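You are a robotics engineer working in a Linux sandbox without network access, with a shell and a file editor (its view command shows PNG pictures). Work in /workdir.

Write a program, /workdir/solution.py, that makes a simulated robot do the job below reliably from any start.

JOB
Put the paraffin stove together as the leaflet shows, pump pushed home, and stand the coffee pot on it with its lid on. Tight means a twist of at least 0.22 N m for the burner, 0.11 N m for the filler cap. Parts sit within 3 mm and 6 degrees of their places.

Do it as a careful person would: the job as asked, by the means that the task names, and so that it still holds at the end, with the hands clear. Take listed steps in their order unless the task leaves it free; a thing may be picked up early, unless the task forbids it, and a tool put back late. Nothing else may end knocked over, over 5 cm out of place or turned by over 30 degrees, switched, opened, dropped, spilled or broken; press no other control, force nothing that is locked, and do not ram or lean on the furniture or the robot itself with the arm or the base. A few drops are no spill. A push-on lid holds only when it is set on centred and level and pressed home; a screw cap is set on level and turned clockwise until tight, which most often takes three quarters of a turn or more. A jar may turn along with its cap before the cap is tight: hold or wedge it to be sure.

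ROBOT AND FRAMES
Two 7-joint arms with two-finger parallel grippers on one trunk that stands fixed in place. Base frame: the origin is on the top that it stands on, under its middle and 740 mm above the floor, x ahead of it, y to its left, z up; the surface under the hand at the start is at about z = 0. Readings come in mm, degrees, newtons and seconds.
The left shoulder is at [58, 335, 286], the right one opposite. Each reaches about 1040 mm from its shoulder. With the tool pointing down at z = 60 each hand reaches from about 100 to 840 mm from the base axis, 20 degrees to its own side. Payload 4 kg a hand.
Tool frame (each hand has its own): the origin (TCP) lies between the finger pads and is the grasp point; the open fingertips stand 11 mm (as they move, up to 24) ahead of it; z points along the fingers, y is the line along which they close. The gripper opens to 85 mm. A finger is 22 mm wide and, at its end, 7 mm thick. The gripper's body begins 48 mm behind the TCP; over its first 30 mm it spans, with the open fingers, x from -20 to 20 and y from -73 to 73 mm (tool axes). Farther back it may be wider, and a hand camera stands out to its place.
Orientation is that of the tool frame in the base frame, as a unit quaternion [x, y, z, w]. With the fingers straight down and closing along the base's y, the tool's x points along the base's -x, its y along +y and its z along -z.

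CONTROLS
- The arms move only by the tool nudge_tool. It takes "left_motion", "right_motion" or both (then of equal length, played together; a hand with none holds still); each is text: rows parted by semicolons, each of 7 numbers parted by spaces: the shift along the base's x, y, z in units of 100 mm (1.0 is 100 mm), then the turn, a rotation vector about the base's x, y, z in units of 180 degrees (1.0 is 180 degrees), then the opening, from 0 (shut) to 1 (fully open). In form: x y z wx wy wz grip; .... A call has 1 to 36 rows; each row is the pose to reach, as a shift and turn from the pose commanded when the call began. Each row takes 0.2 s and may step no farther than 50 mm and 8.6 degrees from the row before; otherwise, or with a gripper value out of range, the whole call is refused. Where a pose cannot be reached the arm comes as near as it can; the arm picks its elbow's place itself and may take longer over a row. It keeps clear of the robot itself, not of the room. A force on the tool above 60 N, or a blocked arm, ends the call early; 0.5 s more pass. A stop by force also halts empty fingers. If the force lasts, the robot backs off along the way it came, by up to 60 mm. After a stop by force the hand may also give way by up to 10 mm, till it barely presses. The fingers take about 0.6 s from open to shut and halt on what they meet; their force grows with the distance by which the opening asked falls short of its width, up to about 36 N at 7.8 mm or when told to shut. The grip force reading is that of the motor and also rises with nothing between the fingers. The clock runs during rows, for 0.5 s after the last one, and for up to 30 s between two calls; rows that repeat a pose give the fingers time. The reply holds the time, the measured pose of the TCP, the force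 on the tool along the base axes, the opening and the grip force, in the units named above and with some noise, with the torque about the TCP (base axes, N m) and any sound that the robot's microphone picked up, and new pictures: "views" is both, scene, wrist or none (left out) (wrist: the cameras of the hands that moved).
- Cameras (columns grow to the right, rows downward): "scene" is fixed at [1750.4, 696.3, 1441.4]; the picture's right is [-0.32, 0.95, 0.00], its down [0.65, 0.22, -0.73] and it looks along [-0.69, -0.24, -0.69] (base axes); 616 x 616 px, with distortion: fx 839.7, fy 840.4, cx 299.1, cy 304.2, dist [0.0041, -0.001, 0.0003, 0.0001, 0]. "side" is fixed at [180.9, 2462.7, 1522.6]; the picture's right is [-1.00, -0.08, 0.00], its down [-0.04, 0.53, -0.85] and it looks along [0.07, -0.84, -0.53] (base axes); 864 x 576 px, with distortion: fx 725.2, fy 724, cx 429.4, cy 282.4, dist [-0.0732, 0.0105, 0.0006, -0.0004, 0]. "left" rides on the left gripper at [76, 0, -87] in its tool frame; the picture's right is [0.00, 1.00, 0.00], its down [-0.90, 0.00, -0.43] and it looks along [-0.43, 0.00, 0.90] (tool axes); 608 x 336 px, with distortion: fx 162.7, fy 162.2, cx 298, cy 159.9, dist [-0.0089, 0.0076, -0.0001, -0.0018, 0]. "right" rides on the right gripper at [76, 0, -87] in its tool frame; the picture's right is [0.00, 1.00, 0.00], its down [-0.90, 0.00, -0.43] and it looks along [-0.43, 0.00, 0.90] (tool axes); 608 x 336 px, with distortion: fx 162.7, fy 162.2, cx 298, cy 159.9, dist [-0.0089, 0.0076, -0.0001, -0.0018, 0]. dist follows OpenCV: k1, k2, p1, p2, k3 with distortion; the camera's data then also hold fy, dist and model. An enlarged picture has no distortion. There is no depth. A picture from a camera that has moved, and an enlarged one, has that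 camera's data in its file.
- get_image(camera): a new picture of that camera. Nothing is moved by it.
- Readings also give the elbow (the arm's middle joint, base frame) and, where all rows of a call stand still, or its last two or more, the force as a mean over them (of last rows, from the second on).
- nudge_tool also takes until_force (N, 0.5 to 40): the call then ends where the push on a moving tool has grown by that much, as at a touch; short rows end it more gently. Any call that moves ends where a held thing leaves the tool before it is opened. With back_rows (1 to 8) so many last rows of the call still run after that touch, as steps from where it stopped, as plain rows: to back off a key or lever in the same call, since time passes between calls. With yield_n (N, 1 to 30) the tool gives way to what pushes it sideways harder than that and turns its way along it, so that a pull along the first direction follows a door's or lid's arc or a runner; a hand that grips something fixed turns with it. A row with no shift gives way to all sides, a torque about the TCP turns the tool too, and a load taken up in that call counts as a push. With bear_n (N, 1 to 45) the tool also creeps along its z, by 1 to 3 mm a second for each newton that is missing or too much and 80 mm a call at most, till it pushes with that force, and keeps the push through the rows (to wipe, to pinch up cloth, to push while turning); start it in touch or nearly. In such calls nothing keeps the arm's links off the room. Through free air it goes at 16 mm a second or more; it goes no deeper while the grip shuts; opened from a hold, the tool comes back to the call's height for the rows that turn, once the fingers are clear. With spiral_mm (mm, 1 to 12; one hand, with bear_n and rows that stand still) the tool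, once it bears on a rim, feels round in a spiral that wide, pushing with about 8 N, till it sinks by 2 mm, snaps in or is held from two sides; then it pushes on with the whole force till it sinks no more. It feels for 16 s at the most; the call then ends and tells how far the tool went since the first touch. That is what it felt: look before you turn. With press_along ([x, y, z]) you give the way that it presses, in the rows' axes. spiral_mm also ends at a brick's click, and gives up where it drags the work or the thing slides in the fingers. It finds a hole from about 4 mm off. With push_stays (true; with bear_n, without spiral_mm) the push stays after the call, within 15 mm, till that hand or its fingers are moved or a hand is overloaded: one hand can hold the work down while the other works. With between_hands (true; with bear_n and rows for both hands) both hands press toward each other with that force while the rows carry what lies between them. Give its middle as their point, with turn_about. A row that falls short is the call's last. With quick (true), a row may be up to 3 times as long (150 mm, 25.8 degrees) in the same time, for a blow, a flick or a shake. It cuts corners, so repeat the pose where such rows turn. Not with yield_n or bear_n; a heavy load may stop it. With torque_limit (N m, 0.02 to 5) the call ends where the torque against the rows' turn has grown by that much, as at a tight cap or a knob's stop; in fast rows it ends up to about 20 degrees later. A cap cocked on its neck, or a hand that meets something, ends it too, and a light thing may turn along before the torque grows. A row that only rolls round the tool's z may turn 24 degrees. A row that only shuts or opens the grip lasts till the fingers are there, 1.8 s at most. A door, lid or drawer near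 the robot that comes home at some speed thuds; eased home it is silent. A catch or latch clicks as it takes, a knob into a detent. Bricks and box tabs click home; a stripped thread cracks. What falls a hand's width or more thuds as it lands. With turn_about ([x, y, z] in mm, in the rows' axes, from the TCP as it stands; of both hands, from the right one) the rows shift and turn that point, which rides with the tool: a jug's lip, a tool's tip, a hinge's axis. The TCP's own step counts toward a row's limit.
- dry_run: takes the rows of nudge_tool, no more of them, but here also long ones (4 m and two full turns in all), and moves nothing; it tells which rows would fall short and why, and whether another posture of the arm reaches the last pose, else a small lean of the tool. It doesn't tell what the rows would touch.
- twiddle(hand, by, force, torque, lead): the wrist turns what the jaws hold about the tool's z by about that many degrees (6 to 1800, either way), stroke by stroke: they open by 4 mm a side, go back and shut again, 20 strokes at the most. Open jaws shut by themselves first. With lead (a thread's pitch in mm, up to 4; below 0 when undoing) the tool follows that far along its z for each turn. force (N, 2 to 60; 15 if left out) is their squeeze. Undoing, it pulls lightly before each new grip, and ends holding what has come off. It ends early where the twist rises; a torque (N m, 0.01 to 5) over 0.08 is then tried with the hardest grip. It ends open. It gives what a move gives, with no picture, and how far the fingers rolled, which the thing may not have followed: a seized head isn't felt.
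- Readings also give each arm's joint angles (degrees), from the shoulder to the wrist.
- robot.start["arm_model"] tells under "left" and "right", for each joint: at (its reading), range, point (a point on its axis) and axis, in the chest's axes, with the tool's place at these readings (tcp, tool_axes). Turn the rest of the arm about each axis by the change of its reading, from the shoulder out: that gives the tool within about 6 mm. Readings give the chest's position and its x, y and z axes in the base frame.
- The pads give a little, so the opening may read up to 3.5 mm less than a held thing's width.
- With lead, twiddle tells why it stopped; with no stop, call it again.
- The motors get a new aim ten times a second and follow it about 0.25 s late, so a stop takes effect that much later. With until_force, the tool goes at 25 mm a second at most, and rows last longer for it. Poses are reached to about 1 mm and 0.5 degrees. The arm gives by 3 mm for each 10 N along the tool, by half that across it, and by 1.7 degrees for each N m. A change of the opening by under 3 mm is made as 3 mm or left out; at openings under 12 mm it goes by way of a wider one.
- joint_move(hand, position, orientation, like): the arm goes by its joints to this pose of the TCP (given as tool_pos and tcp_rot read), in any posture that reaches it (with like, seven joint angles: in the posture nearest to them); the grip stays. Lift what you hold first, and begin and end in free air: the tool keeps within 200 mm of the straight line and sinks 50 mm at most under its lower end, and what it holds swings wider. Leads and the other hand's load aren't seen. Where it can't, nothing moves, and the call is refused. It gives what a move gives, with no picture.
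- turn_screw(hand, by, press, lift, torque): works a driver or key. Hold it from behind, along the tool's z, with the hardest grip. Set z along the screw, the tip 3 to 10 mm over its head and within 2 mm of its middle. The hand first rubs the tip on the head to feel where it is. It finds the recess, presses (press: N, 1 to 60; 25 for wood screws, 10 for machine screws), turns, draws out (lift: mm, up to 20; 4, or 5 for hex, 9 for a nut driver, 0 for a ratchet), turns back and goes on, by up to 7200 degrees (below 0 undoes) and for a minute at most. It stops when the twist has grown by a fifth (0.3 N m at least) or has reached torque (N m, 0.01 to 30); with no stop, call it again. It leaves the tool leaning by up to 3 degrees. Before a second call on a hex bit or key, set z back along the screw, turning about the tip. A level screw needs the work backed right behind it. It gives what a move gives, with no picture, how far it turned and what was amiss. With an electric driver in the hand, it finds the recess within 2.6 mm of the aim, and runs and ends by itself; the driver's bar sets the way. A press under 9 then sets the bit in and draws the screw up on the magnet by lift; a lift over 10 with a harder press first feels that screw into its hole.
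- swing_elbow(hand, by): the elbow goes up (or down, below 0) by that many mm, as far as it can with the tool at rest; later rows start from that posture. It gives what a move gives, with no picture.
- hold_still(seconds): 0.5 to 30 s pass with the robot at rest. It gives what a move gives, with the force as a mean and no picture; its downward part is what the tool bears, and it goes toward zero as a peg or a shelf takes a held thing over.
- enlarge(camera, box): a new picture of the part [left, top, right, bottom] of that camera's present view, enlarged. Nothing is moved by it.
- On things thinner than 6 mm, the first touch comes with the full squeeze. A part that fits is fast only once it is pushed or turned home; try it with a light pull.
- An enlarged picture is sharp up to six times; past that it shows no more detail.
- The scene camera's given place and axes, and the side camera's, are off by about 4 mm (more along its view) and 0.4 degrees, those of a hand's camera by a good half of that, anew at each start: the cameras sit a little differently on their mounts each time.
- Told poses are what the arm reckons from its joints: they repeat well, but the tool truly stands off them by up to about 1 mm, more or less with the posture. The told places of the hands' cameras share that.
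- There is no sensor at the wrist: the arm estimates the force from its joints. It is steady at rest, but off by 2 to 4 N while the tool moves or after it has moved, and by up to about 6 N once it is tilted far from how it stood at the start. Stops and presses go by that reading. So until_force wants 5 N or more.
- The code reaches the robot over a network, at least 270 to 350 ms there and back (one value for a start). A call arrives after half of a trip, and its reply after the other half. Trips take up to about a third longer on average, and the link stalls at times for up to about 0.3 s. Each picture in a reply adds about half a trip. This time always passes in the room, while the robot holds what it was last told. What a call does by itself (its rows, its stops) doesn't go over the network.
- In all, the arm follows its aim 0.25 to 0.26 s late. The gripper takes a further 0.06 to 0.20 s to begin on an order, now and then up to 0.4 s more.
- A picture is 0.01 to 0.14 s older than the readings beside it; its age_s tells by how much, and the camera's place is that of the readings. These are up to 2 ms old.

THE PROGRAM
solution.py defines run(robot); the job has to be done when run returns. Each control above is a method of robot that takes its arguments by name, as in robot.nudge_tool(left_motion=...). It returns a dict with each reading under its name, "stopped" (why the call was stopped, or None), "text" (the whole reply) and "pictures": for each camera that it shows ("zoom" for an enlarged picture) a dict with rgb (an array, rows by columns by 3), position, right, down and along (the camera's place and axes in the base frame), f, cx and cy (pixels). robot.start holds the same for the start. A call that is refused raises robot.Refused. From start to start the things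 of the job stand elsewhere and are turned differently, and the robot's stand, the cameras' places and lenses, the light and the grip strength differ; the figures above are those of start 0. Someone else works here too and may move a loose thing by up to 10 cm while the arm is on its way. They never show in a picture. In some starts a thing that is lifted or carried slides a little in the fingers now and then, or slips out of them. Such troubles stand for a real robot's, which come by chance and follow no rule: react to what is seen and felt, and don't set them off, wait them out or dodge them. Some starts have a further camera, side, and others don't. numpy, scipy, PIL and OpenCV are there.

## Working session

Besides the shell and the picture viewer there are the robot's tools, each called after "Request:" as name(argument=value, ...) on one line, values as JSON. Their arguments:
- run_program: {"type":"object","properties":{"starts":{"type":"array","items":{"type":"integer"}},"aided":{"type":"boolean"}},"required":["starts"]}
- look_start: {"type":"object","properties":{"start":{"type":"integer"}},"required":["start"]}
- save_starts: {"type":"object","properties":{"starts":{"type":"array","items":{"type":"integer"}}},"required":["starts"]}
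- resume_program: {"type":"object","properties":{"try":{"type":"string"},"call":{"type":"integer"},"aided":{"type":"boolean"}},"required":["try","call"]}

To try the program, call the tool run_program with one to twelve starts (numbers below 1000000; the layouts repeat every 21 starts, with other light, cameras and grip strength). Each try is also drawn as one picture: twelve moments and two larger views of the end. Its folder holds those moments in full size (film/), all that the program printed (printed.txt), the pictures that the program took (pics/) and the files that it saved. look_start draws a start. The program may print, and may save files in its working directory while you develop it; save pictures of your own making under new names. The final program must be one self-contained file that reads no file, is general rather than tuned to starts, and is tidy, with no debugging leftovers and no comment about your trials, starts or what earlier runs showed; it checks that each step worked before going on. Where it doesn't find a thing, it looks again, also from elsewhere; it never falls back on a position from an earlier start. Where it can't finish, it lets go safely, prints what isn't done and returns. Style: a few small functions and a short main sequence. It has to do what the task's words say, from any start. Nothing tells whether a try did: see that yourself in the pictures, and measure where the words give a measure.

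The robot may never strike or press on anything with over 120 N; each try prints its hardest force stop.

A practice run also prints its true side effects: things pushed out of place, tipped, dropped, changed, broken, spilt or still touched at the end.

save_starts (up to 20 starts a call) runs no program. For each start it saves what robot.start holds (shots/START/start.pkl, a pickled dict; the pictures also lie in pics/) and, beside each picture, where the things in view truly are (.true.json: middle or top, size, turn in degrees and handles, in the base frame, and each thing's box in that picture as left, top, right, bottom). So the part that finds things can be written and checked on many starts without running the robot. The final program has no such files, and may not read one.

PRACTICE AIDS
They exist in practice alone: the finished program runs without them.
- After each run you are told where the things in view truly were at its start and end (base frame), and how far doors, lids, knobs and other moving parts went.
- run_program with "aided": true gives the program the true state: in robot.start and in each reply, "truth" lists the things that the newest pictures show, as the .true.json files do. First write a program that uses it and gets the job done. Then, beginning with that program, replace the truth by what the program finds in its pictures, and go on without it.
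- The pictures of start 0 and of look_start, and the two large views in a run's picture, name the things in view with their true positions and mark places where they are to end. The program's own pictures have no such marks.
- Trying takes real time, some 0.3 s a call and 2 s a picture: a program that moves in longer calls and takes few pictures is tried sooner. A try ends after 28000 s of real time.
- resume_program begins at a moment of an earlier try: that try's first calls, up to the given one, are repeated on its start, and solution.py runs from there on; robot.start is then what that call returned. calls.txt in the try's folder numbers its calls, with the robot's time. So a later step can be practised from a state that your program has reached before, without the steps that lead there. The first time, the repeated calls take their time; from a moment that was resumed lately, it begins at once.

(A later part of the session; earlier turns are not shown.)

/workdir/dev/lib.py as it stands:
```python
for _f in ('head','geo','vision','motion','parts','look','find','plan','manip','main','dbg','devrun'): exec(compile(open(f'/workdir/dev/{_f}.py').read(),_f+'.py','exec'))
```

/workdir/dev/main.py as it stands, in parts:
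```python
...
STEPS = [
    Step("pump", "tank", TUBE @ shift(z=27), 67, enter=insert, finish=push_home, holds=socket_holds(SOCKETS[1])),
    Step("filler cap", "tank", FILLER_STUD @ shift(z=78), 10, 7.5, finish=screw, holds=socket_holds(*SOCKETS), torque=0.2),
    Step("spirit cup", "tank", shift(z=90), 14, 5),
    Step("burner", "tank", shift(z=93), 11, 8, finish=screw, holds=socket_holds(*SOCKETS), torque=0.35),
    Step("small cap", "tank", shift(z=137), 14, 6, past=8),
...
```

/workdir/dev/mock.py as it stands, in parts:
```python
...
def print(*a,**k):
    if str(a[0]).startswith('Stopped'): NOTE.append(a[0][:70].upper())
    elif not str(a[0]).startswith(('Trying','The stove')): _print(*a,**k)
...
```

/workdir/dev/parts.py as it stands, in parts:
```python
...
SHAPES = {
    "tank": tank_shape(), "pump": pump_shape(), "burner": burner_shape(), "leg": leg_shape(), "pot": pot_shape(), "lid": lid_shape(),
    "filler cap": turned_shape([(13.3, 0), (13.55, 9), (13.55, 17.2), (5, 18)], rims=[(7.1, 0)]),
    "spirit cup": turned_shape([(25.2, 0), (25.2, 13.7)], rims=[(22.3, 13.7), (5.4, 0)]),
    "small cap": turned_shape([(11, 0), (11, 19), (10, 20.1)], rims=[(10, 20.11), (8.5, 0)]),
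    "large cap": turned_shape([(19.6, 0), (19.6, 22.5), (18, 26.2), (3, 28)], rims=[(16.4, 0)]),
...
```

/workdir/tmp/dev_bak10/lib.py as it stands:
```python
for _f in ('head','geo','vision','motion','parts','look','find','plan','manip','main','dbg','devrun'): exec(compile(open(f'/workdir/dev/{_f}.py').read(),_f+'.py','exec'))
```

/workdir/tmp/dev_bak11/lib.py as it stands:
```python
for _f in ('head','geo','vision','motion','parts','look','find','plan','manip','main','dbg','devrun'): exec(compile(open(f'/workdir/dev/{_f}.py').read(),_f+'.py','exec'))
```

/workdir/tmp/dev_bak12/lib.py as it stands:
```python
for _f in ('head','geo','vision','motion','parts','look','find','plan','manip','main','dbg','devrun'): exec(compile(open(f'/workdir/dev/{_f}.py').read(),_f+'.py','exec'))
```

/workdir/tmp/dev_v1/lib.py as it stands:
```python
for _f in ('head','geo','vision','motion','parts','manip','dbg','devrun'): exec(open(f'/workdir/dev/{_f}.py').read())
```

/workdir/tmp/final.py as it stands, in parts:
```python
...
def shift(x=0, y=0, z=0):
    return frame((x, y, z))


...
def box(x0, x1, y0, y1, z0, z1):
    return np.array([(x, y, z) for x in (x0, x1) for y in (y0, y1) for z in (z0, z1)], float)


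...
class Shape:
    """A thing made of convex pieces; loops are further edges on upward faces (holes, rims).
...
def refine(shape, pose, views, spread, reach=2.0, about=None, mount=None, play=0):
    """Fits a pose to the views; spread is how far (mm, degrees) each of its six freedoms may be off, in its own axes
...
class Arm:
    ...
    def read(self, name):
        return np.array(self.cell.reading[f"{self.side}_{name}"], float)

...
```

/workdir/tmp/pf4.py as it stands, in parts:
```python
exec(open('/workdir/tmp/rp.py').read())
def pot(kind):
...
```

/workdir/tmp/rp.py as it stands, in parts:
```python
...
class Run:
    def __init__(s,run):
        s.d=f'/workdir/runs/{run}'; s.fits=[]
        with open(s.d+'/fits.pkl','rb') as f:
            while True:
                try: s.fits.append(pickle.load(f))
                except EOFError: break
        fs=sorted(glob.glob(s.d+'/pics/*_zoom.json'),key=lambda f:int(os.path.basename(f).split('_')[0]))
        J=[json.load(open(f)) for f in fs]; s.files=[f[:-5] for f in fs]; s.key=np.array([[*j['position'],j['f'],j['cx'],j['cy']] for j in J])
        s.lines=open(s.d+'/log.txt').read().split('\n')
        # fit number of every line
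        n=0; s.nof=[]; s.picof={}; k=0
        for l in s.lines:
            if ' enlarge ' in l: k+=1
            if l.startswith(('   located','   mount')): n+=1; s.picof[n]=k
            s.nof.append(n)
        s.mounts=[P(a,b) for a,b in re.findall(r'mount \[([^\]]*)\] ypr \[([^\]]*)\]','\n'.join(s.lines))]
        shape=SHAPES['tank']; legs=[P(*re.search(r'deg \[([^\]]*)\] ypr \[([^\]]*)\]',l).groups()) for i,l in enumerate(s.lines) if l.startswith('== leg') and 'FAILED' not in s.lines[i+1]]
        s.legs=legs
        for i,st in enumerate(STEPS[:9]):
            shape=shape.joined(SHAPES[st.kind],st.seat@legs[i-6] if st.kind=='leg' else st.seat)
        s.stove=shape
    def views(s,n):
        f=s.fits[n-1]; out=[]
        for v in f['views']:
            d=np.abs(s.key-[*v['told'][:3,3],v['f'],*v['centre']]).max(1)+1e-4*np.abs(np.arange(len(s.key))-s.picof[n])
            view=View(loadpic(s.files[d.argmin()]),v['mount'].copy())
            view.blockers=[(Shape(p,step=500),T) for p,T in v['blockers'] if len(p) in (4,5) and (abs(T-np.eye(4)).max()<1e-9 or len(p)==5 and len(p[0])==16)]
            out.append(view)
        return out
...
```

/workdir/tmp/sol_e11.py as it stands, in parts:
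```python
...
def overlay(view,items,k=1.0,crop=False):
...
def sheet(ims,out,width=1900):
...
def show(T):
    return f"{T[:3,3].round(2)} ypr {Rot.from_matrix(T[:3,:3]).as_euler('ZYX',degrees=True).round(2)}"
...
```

View /workdir/tmp/m.png

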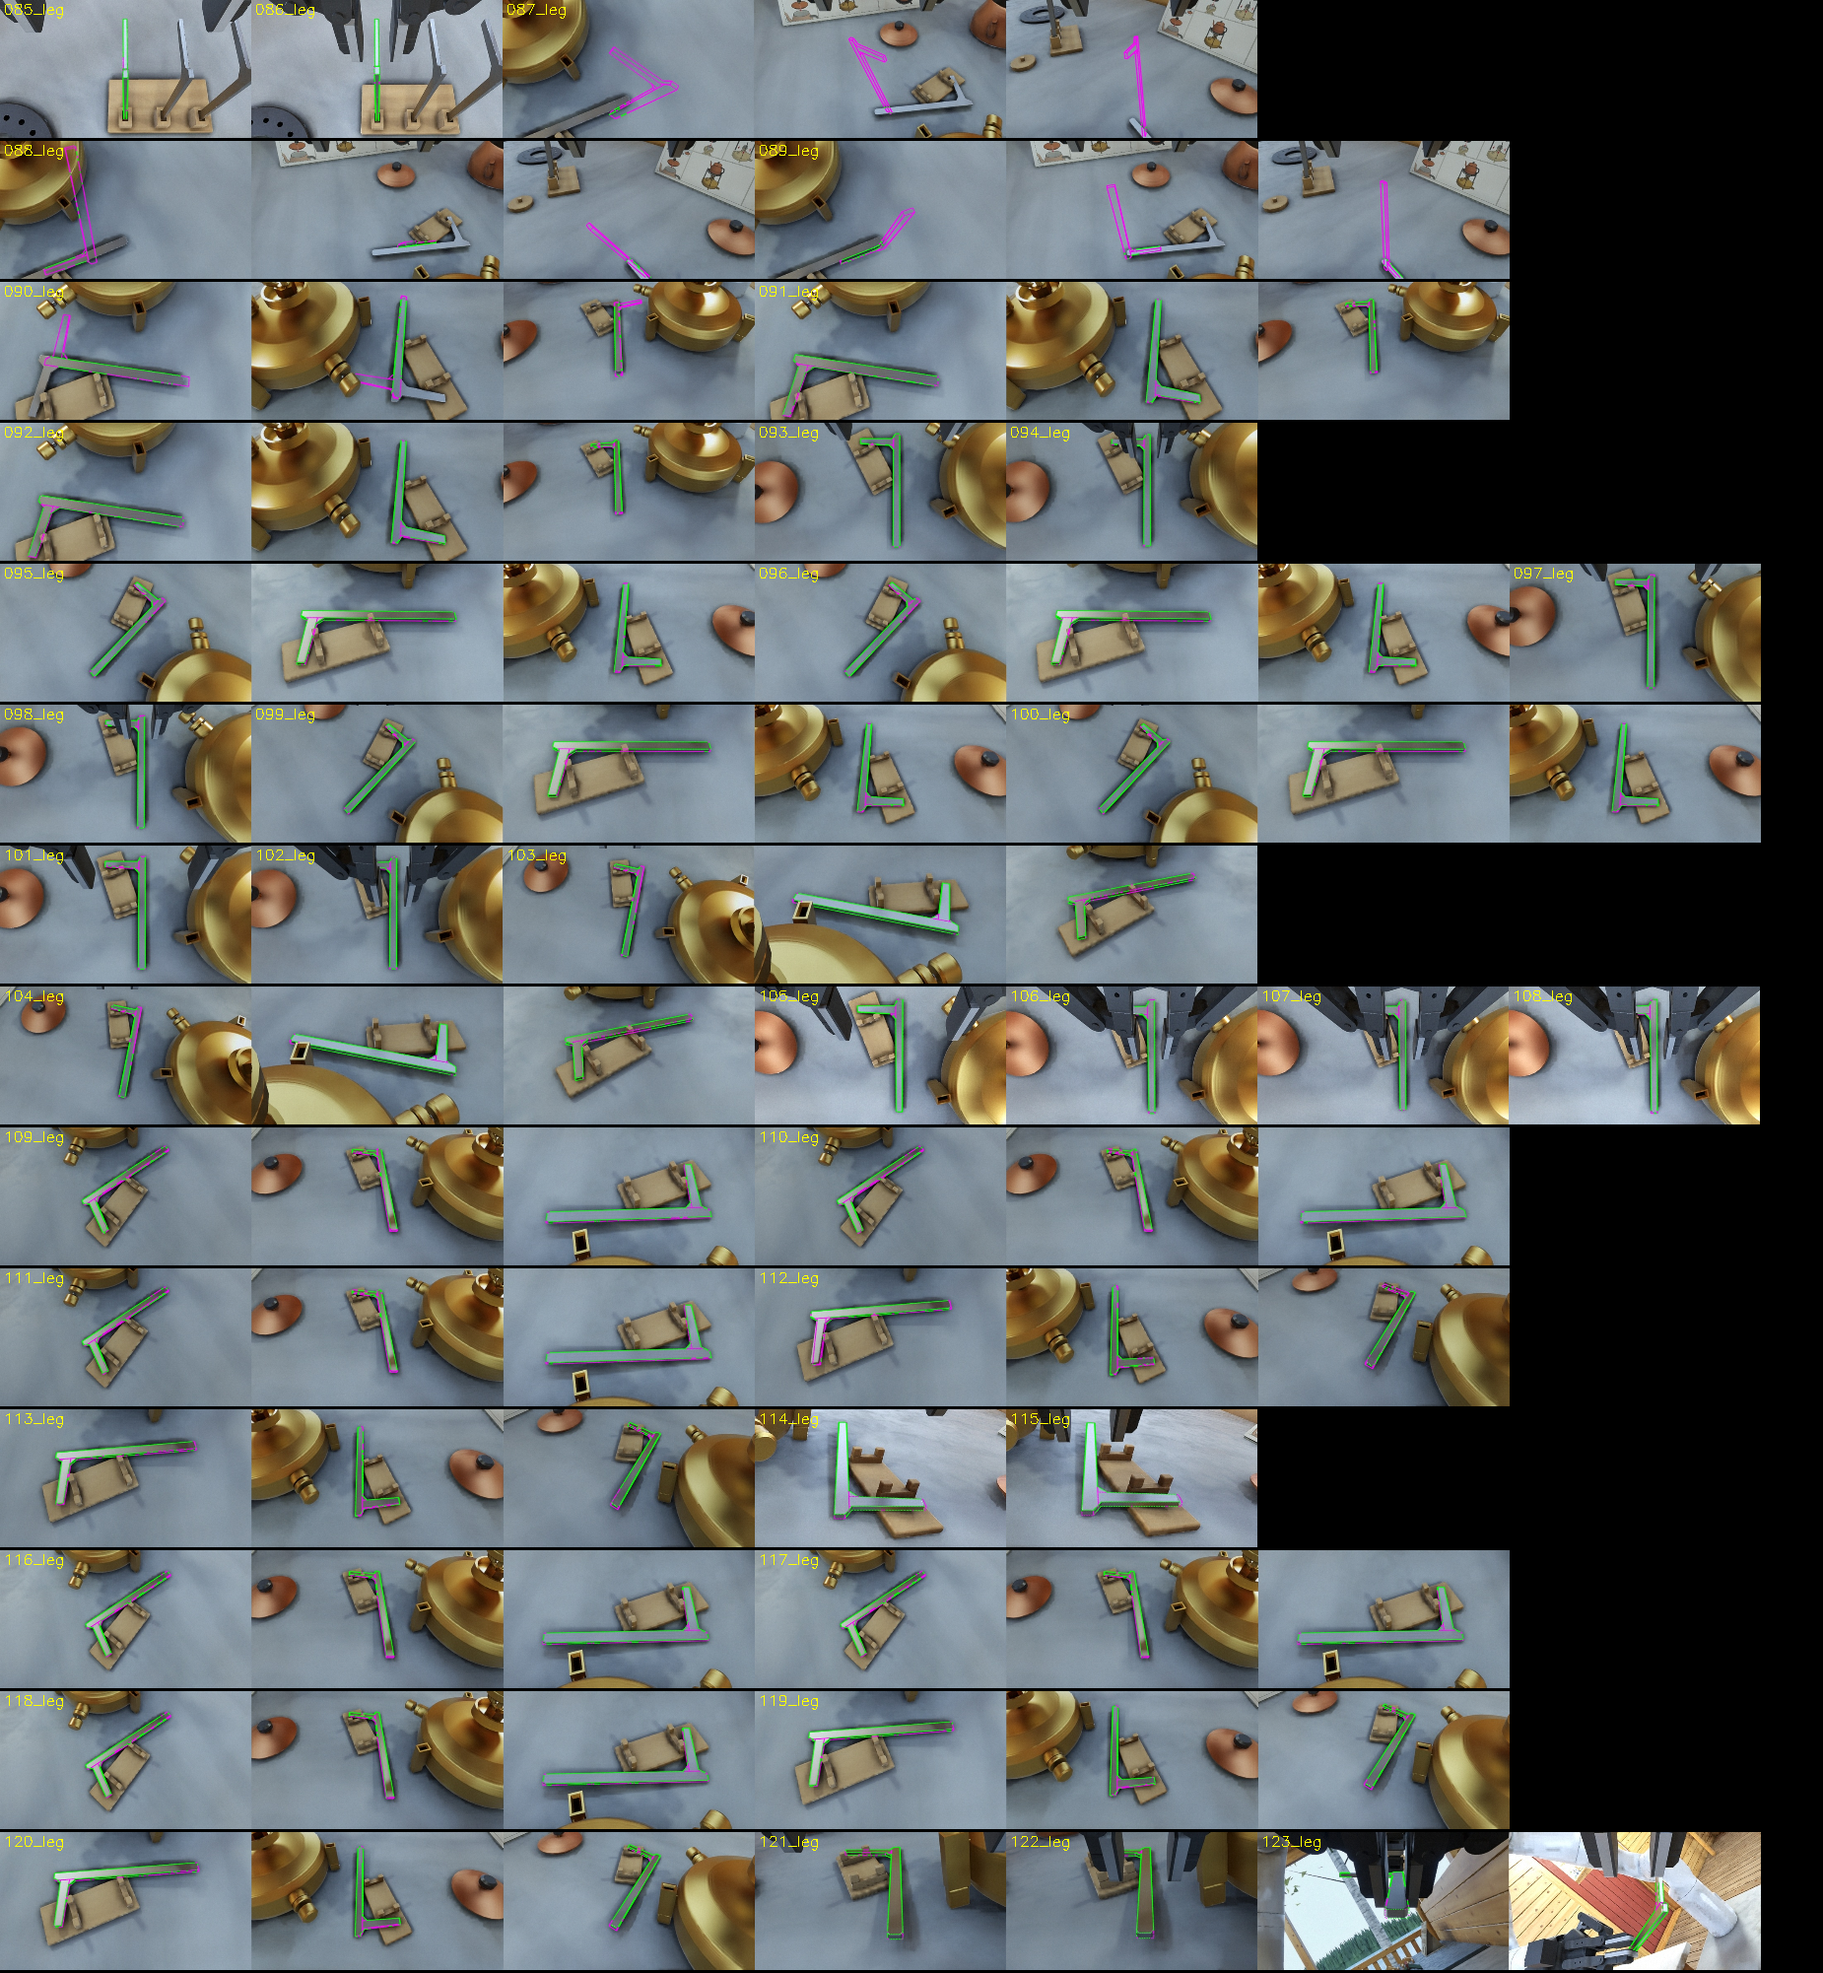

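```bash
cd /workdir
for s in 272 273; do echo "--- $s"; grep -E "^== (ring|pot|lid)|FAILED|^plan (ring|pot)|###### review" runs/037_start$s/log.txt | sed -e 's/\[[^]]*\] ypr//' | cut -c1-130; done; echo --- 269; grep -n -B9 "no clear way" runs/037_start269/log.txt | sed -e 's/T=\[[^]]*\]//' -e 's/F=\[[^]]*\]//' -e 's/moved.*//' | cut -c1-150; grep -A3 "no clear way" runs/037_start269/log.txt | tail -3 | cut -c1-150
```

```text
--- 272
plan ring left 0.6 grasp 9 first 0.2 None
== ring off 1.1 (limit 3.0) z 0.1 mm 0.3 deg  [-1.27 -0.01 -0.26] world [ 1.  -0.4  0.1] base [537.36  57.62  -0.49] ypr [45.01 -0
###### review
== ring off 1.5 (limit 1.4) z 0.7 mm 0.4 deg  [-4.35 -0.1   0.38] world [1.2 0.8 0.7] base [538.46  56.72  -1.37] ypr [45.56 -0.  
!!!! FAILED the ring is not seen in the middle of its place
plan ring left 0.6 grasp 9 first 0.3 None
== ring off 3.5 (limit 3.0) z -0.0 mm 0.1 deg  [ 0.01  0.1  -0.08] world [ 3.3  1.3 -0. ] base [536.72  57.24  -0.41] ypr [46.62 -
!!!! FAILED the ring doesn't sit in its place
plan ring left 0.6 grasp 0 first 0.3 None
== ring off 1.7 (limit 3.0) z -0.3 mm 0.4 deg  [-0.58 -0.22 -0.29] world [-0.1 -1.7 -0.3] base [538.26  57.26   0.39] ypr [45.07 -
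###### review
== ring off 2.0 (limit 1.7) z 0.6 mm 0.4 deg  [-1.13 -0.07 -0.35] world [-1.  -1.7  0.6] base [538.39  57.45   0.24] ypr [45.1 -0.
!!!! FAILED the ring is not seen in the middle of its place
plan ring right 0.6 grasp 9 first 0.3 None
== ring off 0.9 (limit 3.0) z -0.4 mm 0.6 deg  [-0.62  0.13 -0.57] world [ 0.9  0.3 -0.4] base [538.23  58.26  -0.03] ypr [45.35 -
###### review
== ring off 2.4 (limit 2.0) z 0.9 mm 0.3 deg  [ 0.45 -0.14  0.28] world [1.6 1.7 0.9] base [538.68  56.94  -1.5 ] ypr [45.53 -0.  
!!!! FAILED the ring is not seen in the middle of its place
plan ring left 0.6 grasp 0 first 0.3 None
== ring off 2.0 (limit 3.0) z -0.3 mm 0.3 deg  [ 0.58 -0.14 -0.28] world [-1.5 -1.3 -0.3] base [538.15  57.09   0.55] ypr [45.1 -0
###### review
== ring off 2.7 (limit 2.3) z 0.6 mm 0.3 deg  [ 0.12 -0.11 -0.26] world [-2.3 -1.4  0.6] base [538.48  57.62  -0.21] ypr [45.09 -0
!!!! FAILED the ring is not seen in the middle of its place
plan ring right 0.6 grasp 9 first 0.3 None
== ring off 0.9 (limit 3.0) z -0.3 mm 0.6 deg  [-0.85  0.1  -0.64] world [ 0.3  0.8 -0.3] base [538.17  58.1   -0.14] ypr [45.33 -
###### review
== ring off 2.3 (limit 2.6) z 0.7 mm 0.3 deg  [ 0.03 -0.12  0.28] world [0.9 2.1 0.7] base [538.52  56.86  -1.23] ypr [45.56 -0.  
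plan pot left 0.7 grasp 15 first 0.4 None
== pot off 0.3 (limit 3.0) z 1.5 mm 1.0 deg  [-0.32 -0.22 -0.92] world [-0.3 -0.1  1.5] base [539.96  57.2   -1.12] ypr [45.84 -0.
###### review
== ring off 2.5 (limit 2.9) z 1.7 mm 0.8 deg  [ 0.85  0.3  -0.75] world [2.1 1.3 1.7] base [538.74  56.99  -1.4 ] ypr [45.48 -0.  
== pot off 1.6 (limit 1.7) z 0.8 mm 0.4 deg  [ 0.35  0.11 -0.02] world [ 1.5 -0.6  0.8] base [538.62  56.99  -1.51] ypr [45.4 -0. 
== lid off 0.5 (limit 3.0) z 0.1 mm 0.1 deg  [ 0.04 -0.1  -0.07] world [0.5 0.  0.1] base [540.2   56.45 185.45] ypr [45.65  0.   
###### review
== ring off 2.5 (limit 2.9) z 1.6 mm 0.7 deg  [ 0.69  0.22 -0.71] world [2.1 1.4 1.6] base [538.68  56.79  -1.06] ypr [45.6 -0.   
== pot off 1.4 (limit 2.3) z 1.1 mm 0.6 deg  [ 0.09  0.15 -0.59] world [ 1.4 -0.4  1.1] base [538.63  56.83  -1.28] ypr [45.53 -0.
== lid off 0.5 (limit 2.5) z 0.2 mm 0.3 deg  [ 0.36  0.09 -0.27] world [0.4 0.2 0.2] base [539.98  56.42 185.55] ypr [45.48 -0.   
--- 273
!!!! FAILED the filler cap slipped out of the fingers
!!!! FAILED the filler cap slipped out of the fingers
!!!! FAILED the filler cap lies the other way round
plan ring left 0.6 grasp 0 first 0.2 None
!!!! FAILED the left hand missed the ring
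plan ring left 0.6 grasp 0 first 0.2 None
== ring off 1.7 (limit 3.0) z -0.1 mm 0.3 deg  [-0.4  -0.02 -0.25] world [ 1.  -1.4 -0.1] base [402.53 164.06   0.73] ypr [-132.84
###### review
== ring off 1.7 (limit 1.4) z 0.6 mm 0.1 deg  [-0.04  0.    0.14] world [ 0.8 -1.5  0.6] base [403.45 164.06  -0.97] ypr [-133.06 
!!!! FAILED the ring is not seen in the middle of its place
plan ring left 0.6 grasp 0 first 0.3 None
== ring off 1.0 (limit 3.0) z -0.6 mm 0.4 deg  [ 0.05  0.27 -0.29] world [-0.2 -1.  -0.6] base [402.16 164.22   0.02] ypr [-132.83
###### review
== ring off 1.6 (limit 1.7) z 0.5 mm 0.1 deg  [-0.12  0.07  0.09] world [-0.5 -1.6  0.5] base [403.41 164.39  -0.82] ypr [-133.08 
plan pot left 0.7 grasp 5 first 0.4 None
== pot off 1.5 (limit 3.0) z -0.1 mm 0.7 deg  [ 0.68  0.01 -0.  ] world [ 1.  -1.1 -0.1] base [403.61 164.52  -0.69] ypr [-133.38 
###### review
== ring off 2.2 (limit 2.6) z 0.0 mm 0.3 deg  [-0.63 -0.19  0.17] world [-0.3 -2.2  0. ] base [403.54 164.64  -0.99] ypr [-132.89 
== pot off 1.7 (limit 1.7) z 0.1 mm 3.9 deg  [ 3.91 -0.21  0.24] world [ 1.1 -1.3  0.1] base [403.49 164.58  -0.95] ypr [-132.94  
== lid off 0.9 (limit 3.0) z 0.2 mm 0.3 deg  [0.31 0.25 0.18] world [-0.2 -0.9  0.2] base [404.77 162.92 184.9 ] ypr [-128.5    0.
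###### review
== ring off 2.1 (limit 2.6) z 0.0 mm 0.5 deg  [ 0.65 -0.32 -0.42] world [-0.3 -2.1  0. ] base [402.87 163.8    0.79] ypr [-132.79 
== pot off 1.9 (limit 2.3) z 0.1 mm 3.8 deg  [3.78 0.06 0.11] world [ 1.4 -1.3  0.1] base [402.8  163.93   0.37] ypr [-132.75    0
== lid off 1.0 (limit 2.5) z 0.0 mm 0.3 deg  [-0.03 -0.   -0.31] world [ 0.1 -1.   0. ] base [404.2  162.7  185.69] ypr [-128.71  
--- 269
508-#393 t=None enlarge {'camera': 'left', 'box': [126, 26, 459, 211]} 
509-#394 t=None enlarge {'camera': 'right', 'box': [246, 97, 347, 153]} 
510-#395 t=None enlarge {'camera': 'right', 'box': [224, 57, 365, 136]} 
511-   located tank 0.58 [239.93 -59.61   0.18] ypr [-44.57   0.     0.  ] 
512-   located burner 0.69 [239.68 -59.78 110.8 ] ypr [120.47   0.12   0.29] 
513-#396 t=1063.2 nudge_tool  L p=[239.1, -59.9, 161.8]   w=47.6 g=33.6 
514-#397 t=1065.5 nudge_tool {'until_force': 9} L p=[239.6, -59.8, 154.7]   w=47.6 g=34.2 stopped in row 7 (left hand): the force on the tool changed 
515-   lowered 6.92
516-#398 t=1066.9 nudge_tool  R p=[138.4, -118.2, 376.2]   w=24.4 g=0.1 
517:!!!! FAILED the right hand found no clear way
--
535-#413 t=None enlarge {'camera': 'left', 'box': [221, 146, 372, 230]} 
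536-#414 t=None enlarge {'camera': 'left', 'box': [172, 69, 430, 211]} 
537-#415 t=None enlarge {'camera': 'right', 'box': [245, 107, 346, 163]} 
538-#416 t=None enlarge {'camera': 'right', 'box': [162, 0, 430, 148]} 
539-   located tank 0.49 [239.2  -57.43  -0.24] ypr [-44.71   0.     0.  ] 
540-   located burner 0.68 [239.54 -57.22 110.5 ] ypr [-119.67   -0.05    0.4 ] 
541-#417 t=1123.7 nudge_tool  L p=[238.5, -58.9, 162.2]   w=47.6 g=33.6 
542-#418 t=1126.2 nudge_tool {'until_force': 9} L p=[238.2, -58.1, 154.6]   w=47.6 g=33.8 stopped in row 8 (left hand): the force on the tool changed 
543-   lowered 6.64
544:!!!! FAILED the right hand found no clear way
--
559-#430 t=None enlarge {'camera': 'left', 'box': [221, 146, 372, 230]} 
560-#431 t=None enlarge {'camera': 'left', 'box': [165, 50, 460, 213]} 
561-#432 t=None enlarge {'camera': 'right', 'box': [246, 100, 347, 156]} 
562-#433 t=None enlarge {'camera': 'right', 'box': [218, 41, 367, 124]} 
563-   located tank 0.57 [239.12 -56.23   0.1 ] ypr [-44.54   0.     0.  ] 
564-   located burner 0.69 [239.58 -56.2  111.15] ypr [-164.47    0.09   -0.33] 
565-#434 t=1167.9 nudge_tool  L p=[237.8, -57.6, 161.6]   w=47.6 g=33.3 
566-#435 t=1170.3 nudge_tool {'until_force': 9} L p=[238.2, -58.0, 154.7]   w=47.6 g=33.3 stopped in row 8 (left hand): the force on the tool changed 
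567-   lowered 6.54
568:!!!! FAILED the right hand found no clear way
#436 t=1185.8 nudge_tool  L p=[238.7, -57.7, 186.0] F=[0.3, -0.8, -2.1] T=[0.09, 0.13, -0.11] w=47.6 g=33.6 
###### burner
#437 t=1188.5 joint_move  R p=[329.7, -461.5, 420.6] F=[2.1, 1.2, -1.2] T=[0.02, 0.46, -0.09] w=24.4 g=0.0 q=[-35, 1, 8, 88, -16, 98, -20] 
```

```bash
cd /workdir; cat > tmp/pr.py <<'EOF'
exec(open('/workdir/tmp/rp.py').read().replace("for i,st in enumerate(STEPS[:9]):","for i,st in enumerate(STEPS[:6]):"))
R=Run('037_start281'); f=[f for f in R.fits if f['kind']=='pump rest'][-1]; print(show(f['pose']))
V=R.views(91); p,sc=refine(SHAPES['pump rest'],f['pose'],V,(3,3,0,0,0,3),3); print(show(p),sc)
def make(x1=-25,x2=25,t=3,yo=14,yi=8,h=22,b=12,h0=5):
    P=[box(-50,50,-20,20,0,h0)]
    for x in (x1,x2): P+=[box(x-t,x+t,-yo,yo,h0,b),box(x-t,x+t,yi,yo,b,h),box(x-t,x+t,-yo,-yi,b,h)]
    return Shape(P,step=1)
V2=R.views(114); p2=refine(SHAPES['pump rest'],shift(4,3)@p,V2,(3,3,0,0,0,3),6)[0]
sheet([overlay(v,[(make(),p)],3,True) for v in V]+[overlay(v,[(make(),p2)],2.5,True) for v in V2],'tmp/m.png')
EOF
python3 tmp/pr.py
```

```text
[330.9   26.85   0.01] ypr [-67.81   0.     0.  ]
[333.32  25.13   0.01] ypr [-66.56   0.     0.  ] 0.24102043806716847
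```

View /workdir/tmp/m.png

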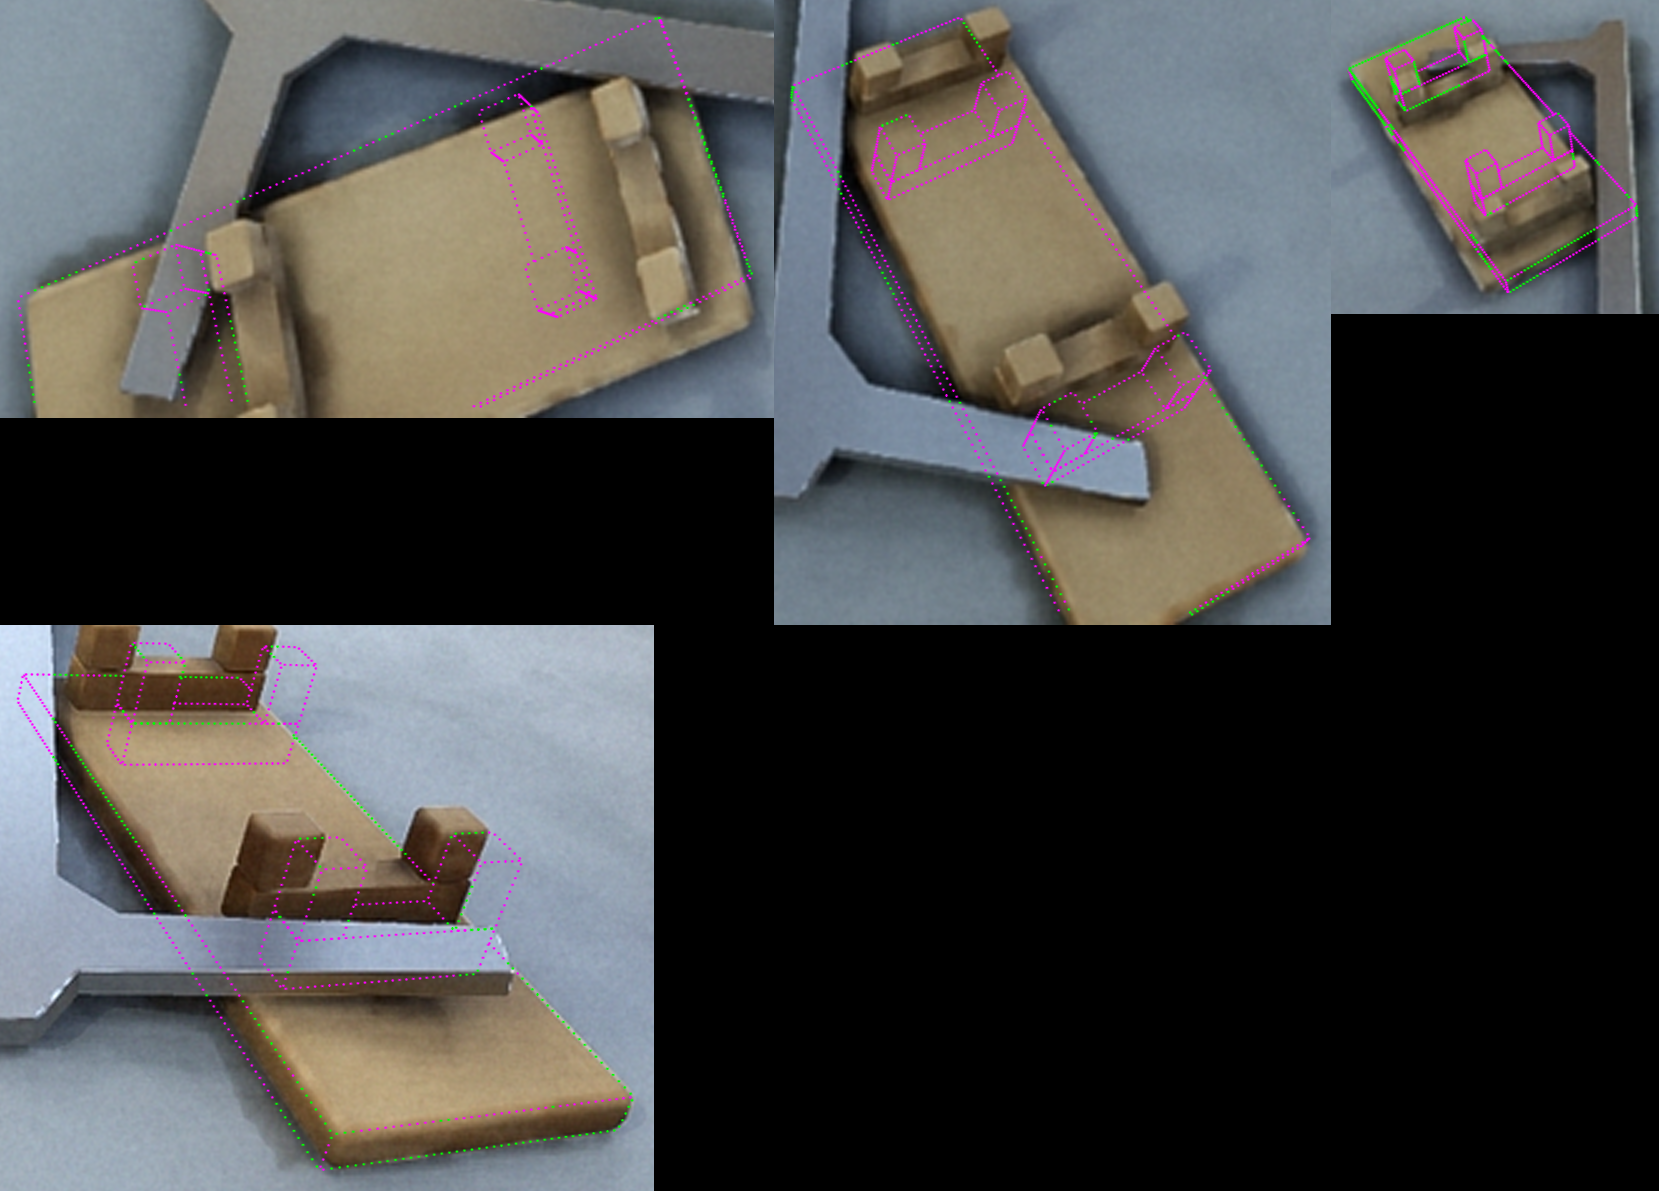

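```bash
cd /workdir && wc -l dev/*.py
```

```text
    21 dev/a1.py
    44 dev/base0.py
    59 dev/bundle.py
    57 dev/dbg.py
    73 dev/devrun.py
    44 dev/e1.py
    49 dev/e10.py
    32 dev/e11.py
    36 dev/e12.py
    40 dev/e13.py
    24 dev/e2.py
    26 dev/e3.py
    44 dev/e4.py
    28 dev/e5.py
    22 dev/e6.py
    36 dev/e7.py
    27 dev/e8.py
    15 dev/e9.py
     8 dev/ed.py
     6 dev/ed2.py
   206 dev/find.py
   193 dev/geo.py
    12 dev/head.py
     1 dev/lib.py
    96 dev/look.py
   136 dev/main.py
   296 dev/manip.py
    97 dev/mock.py
    12 dev/mont.py
   407 dev/motion.py
     1 dev/none.py
    25 dev/par.py
   151 dev/parts.py
   344 dev/plan.py
    18 dev/rv.py
    18 dev/stack.py
     8 dev/sv.py
    25 dev/truth.py
   190 dev/vision.py
    30 dev/x.py
  2957 total
```

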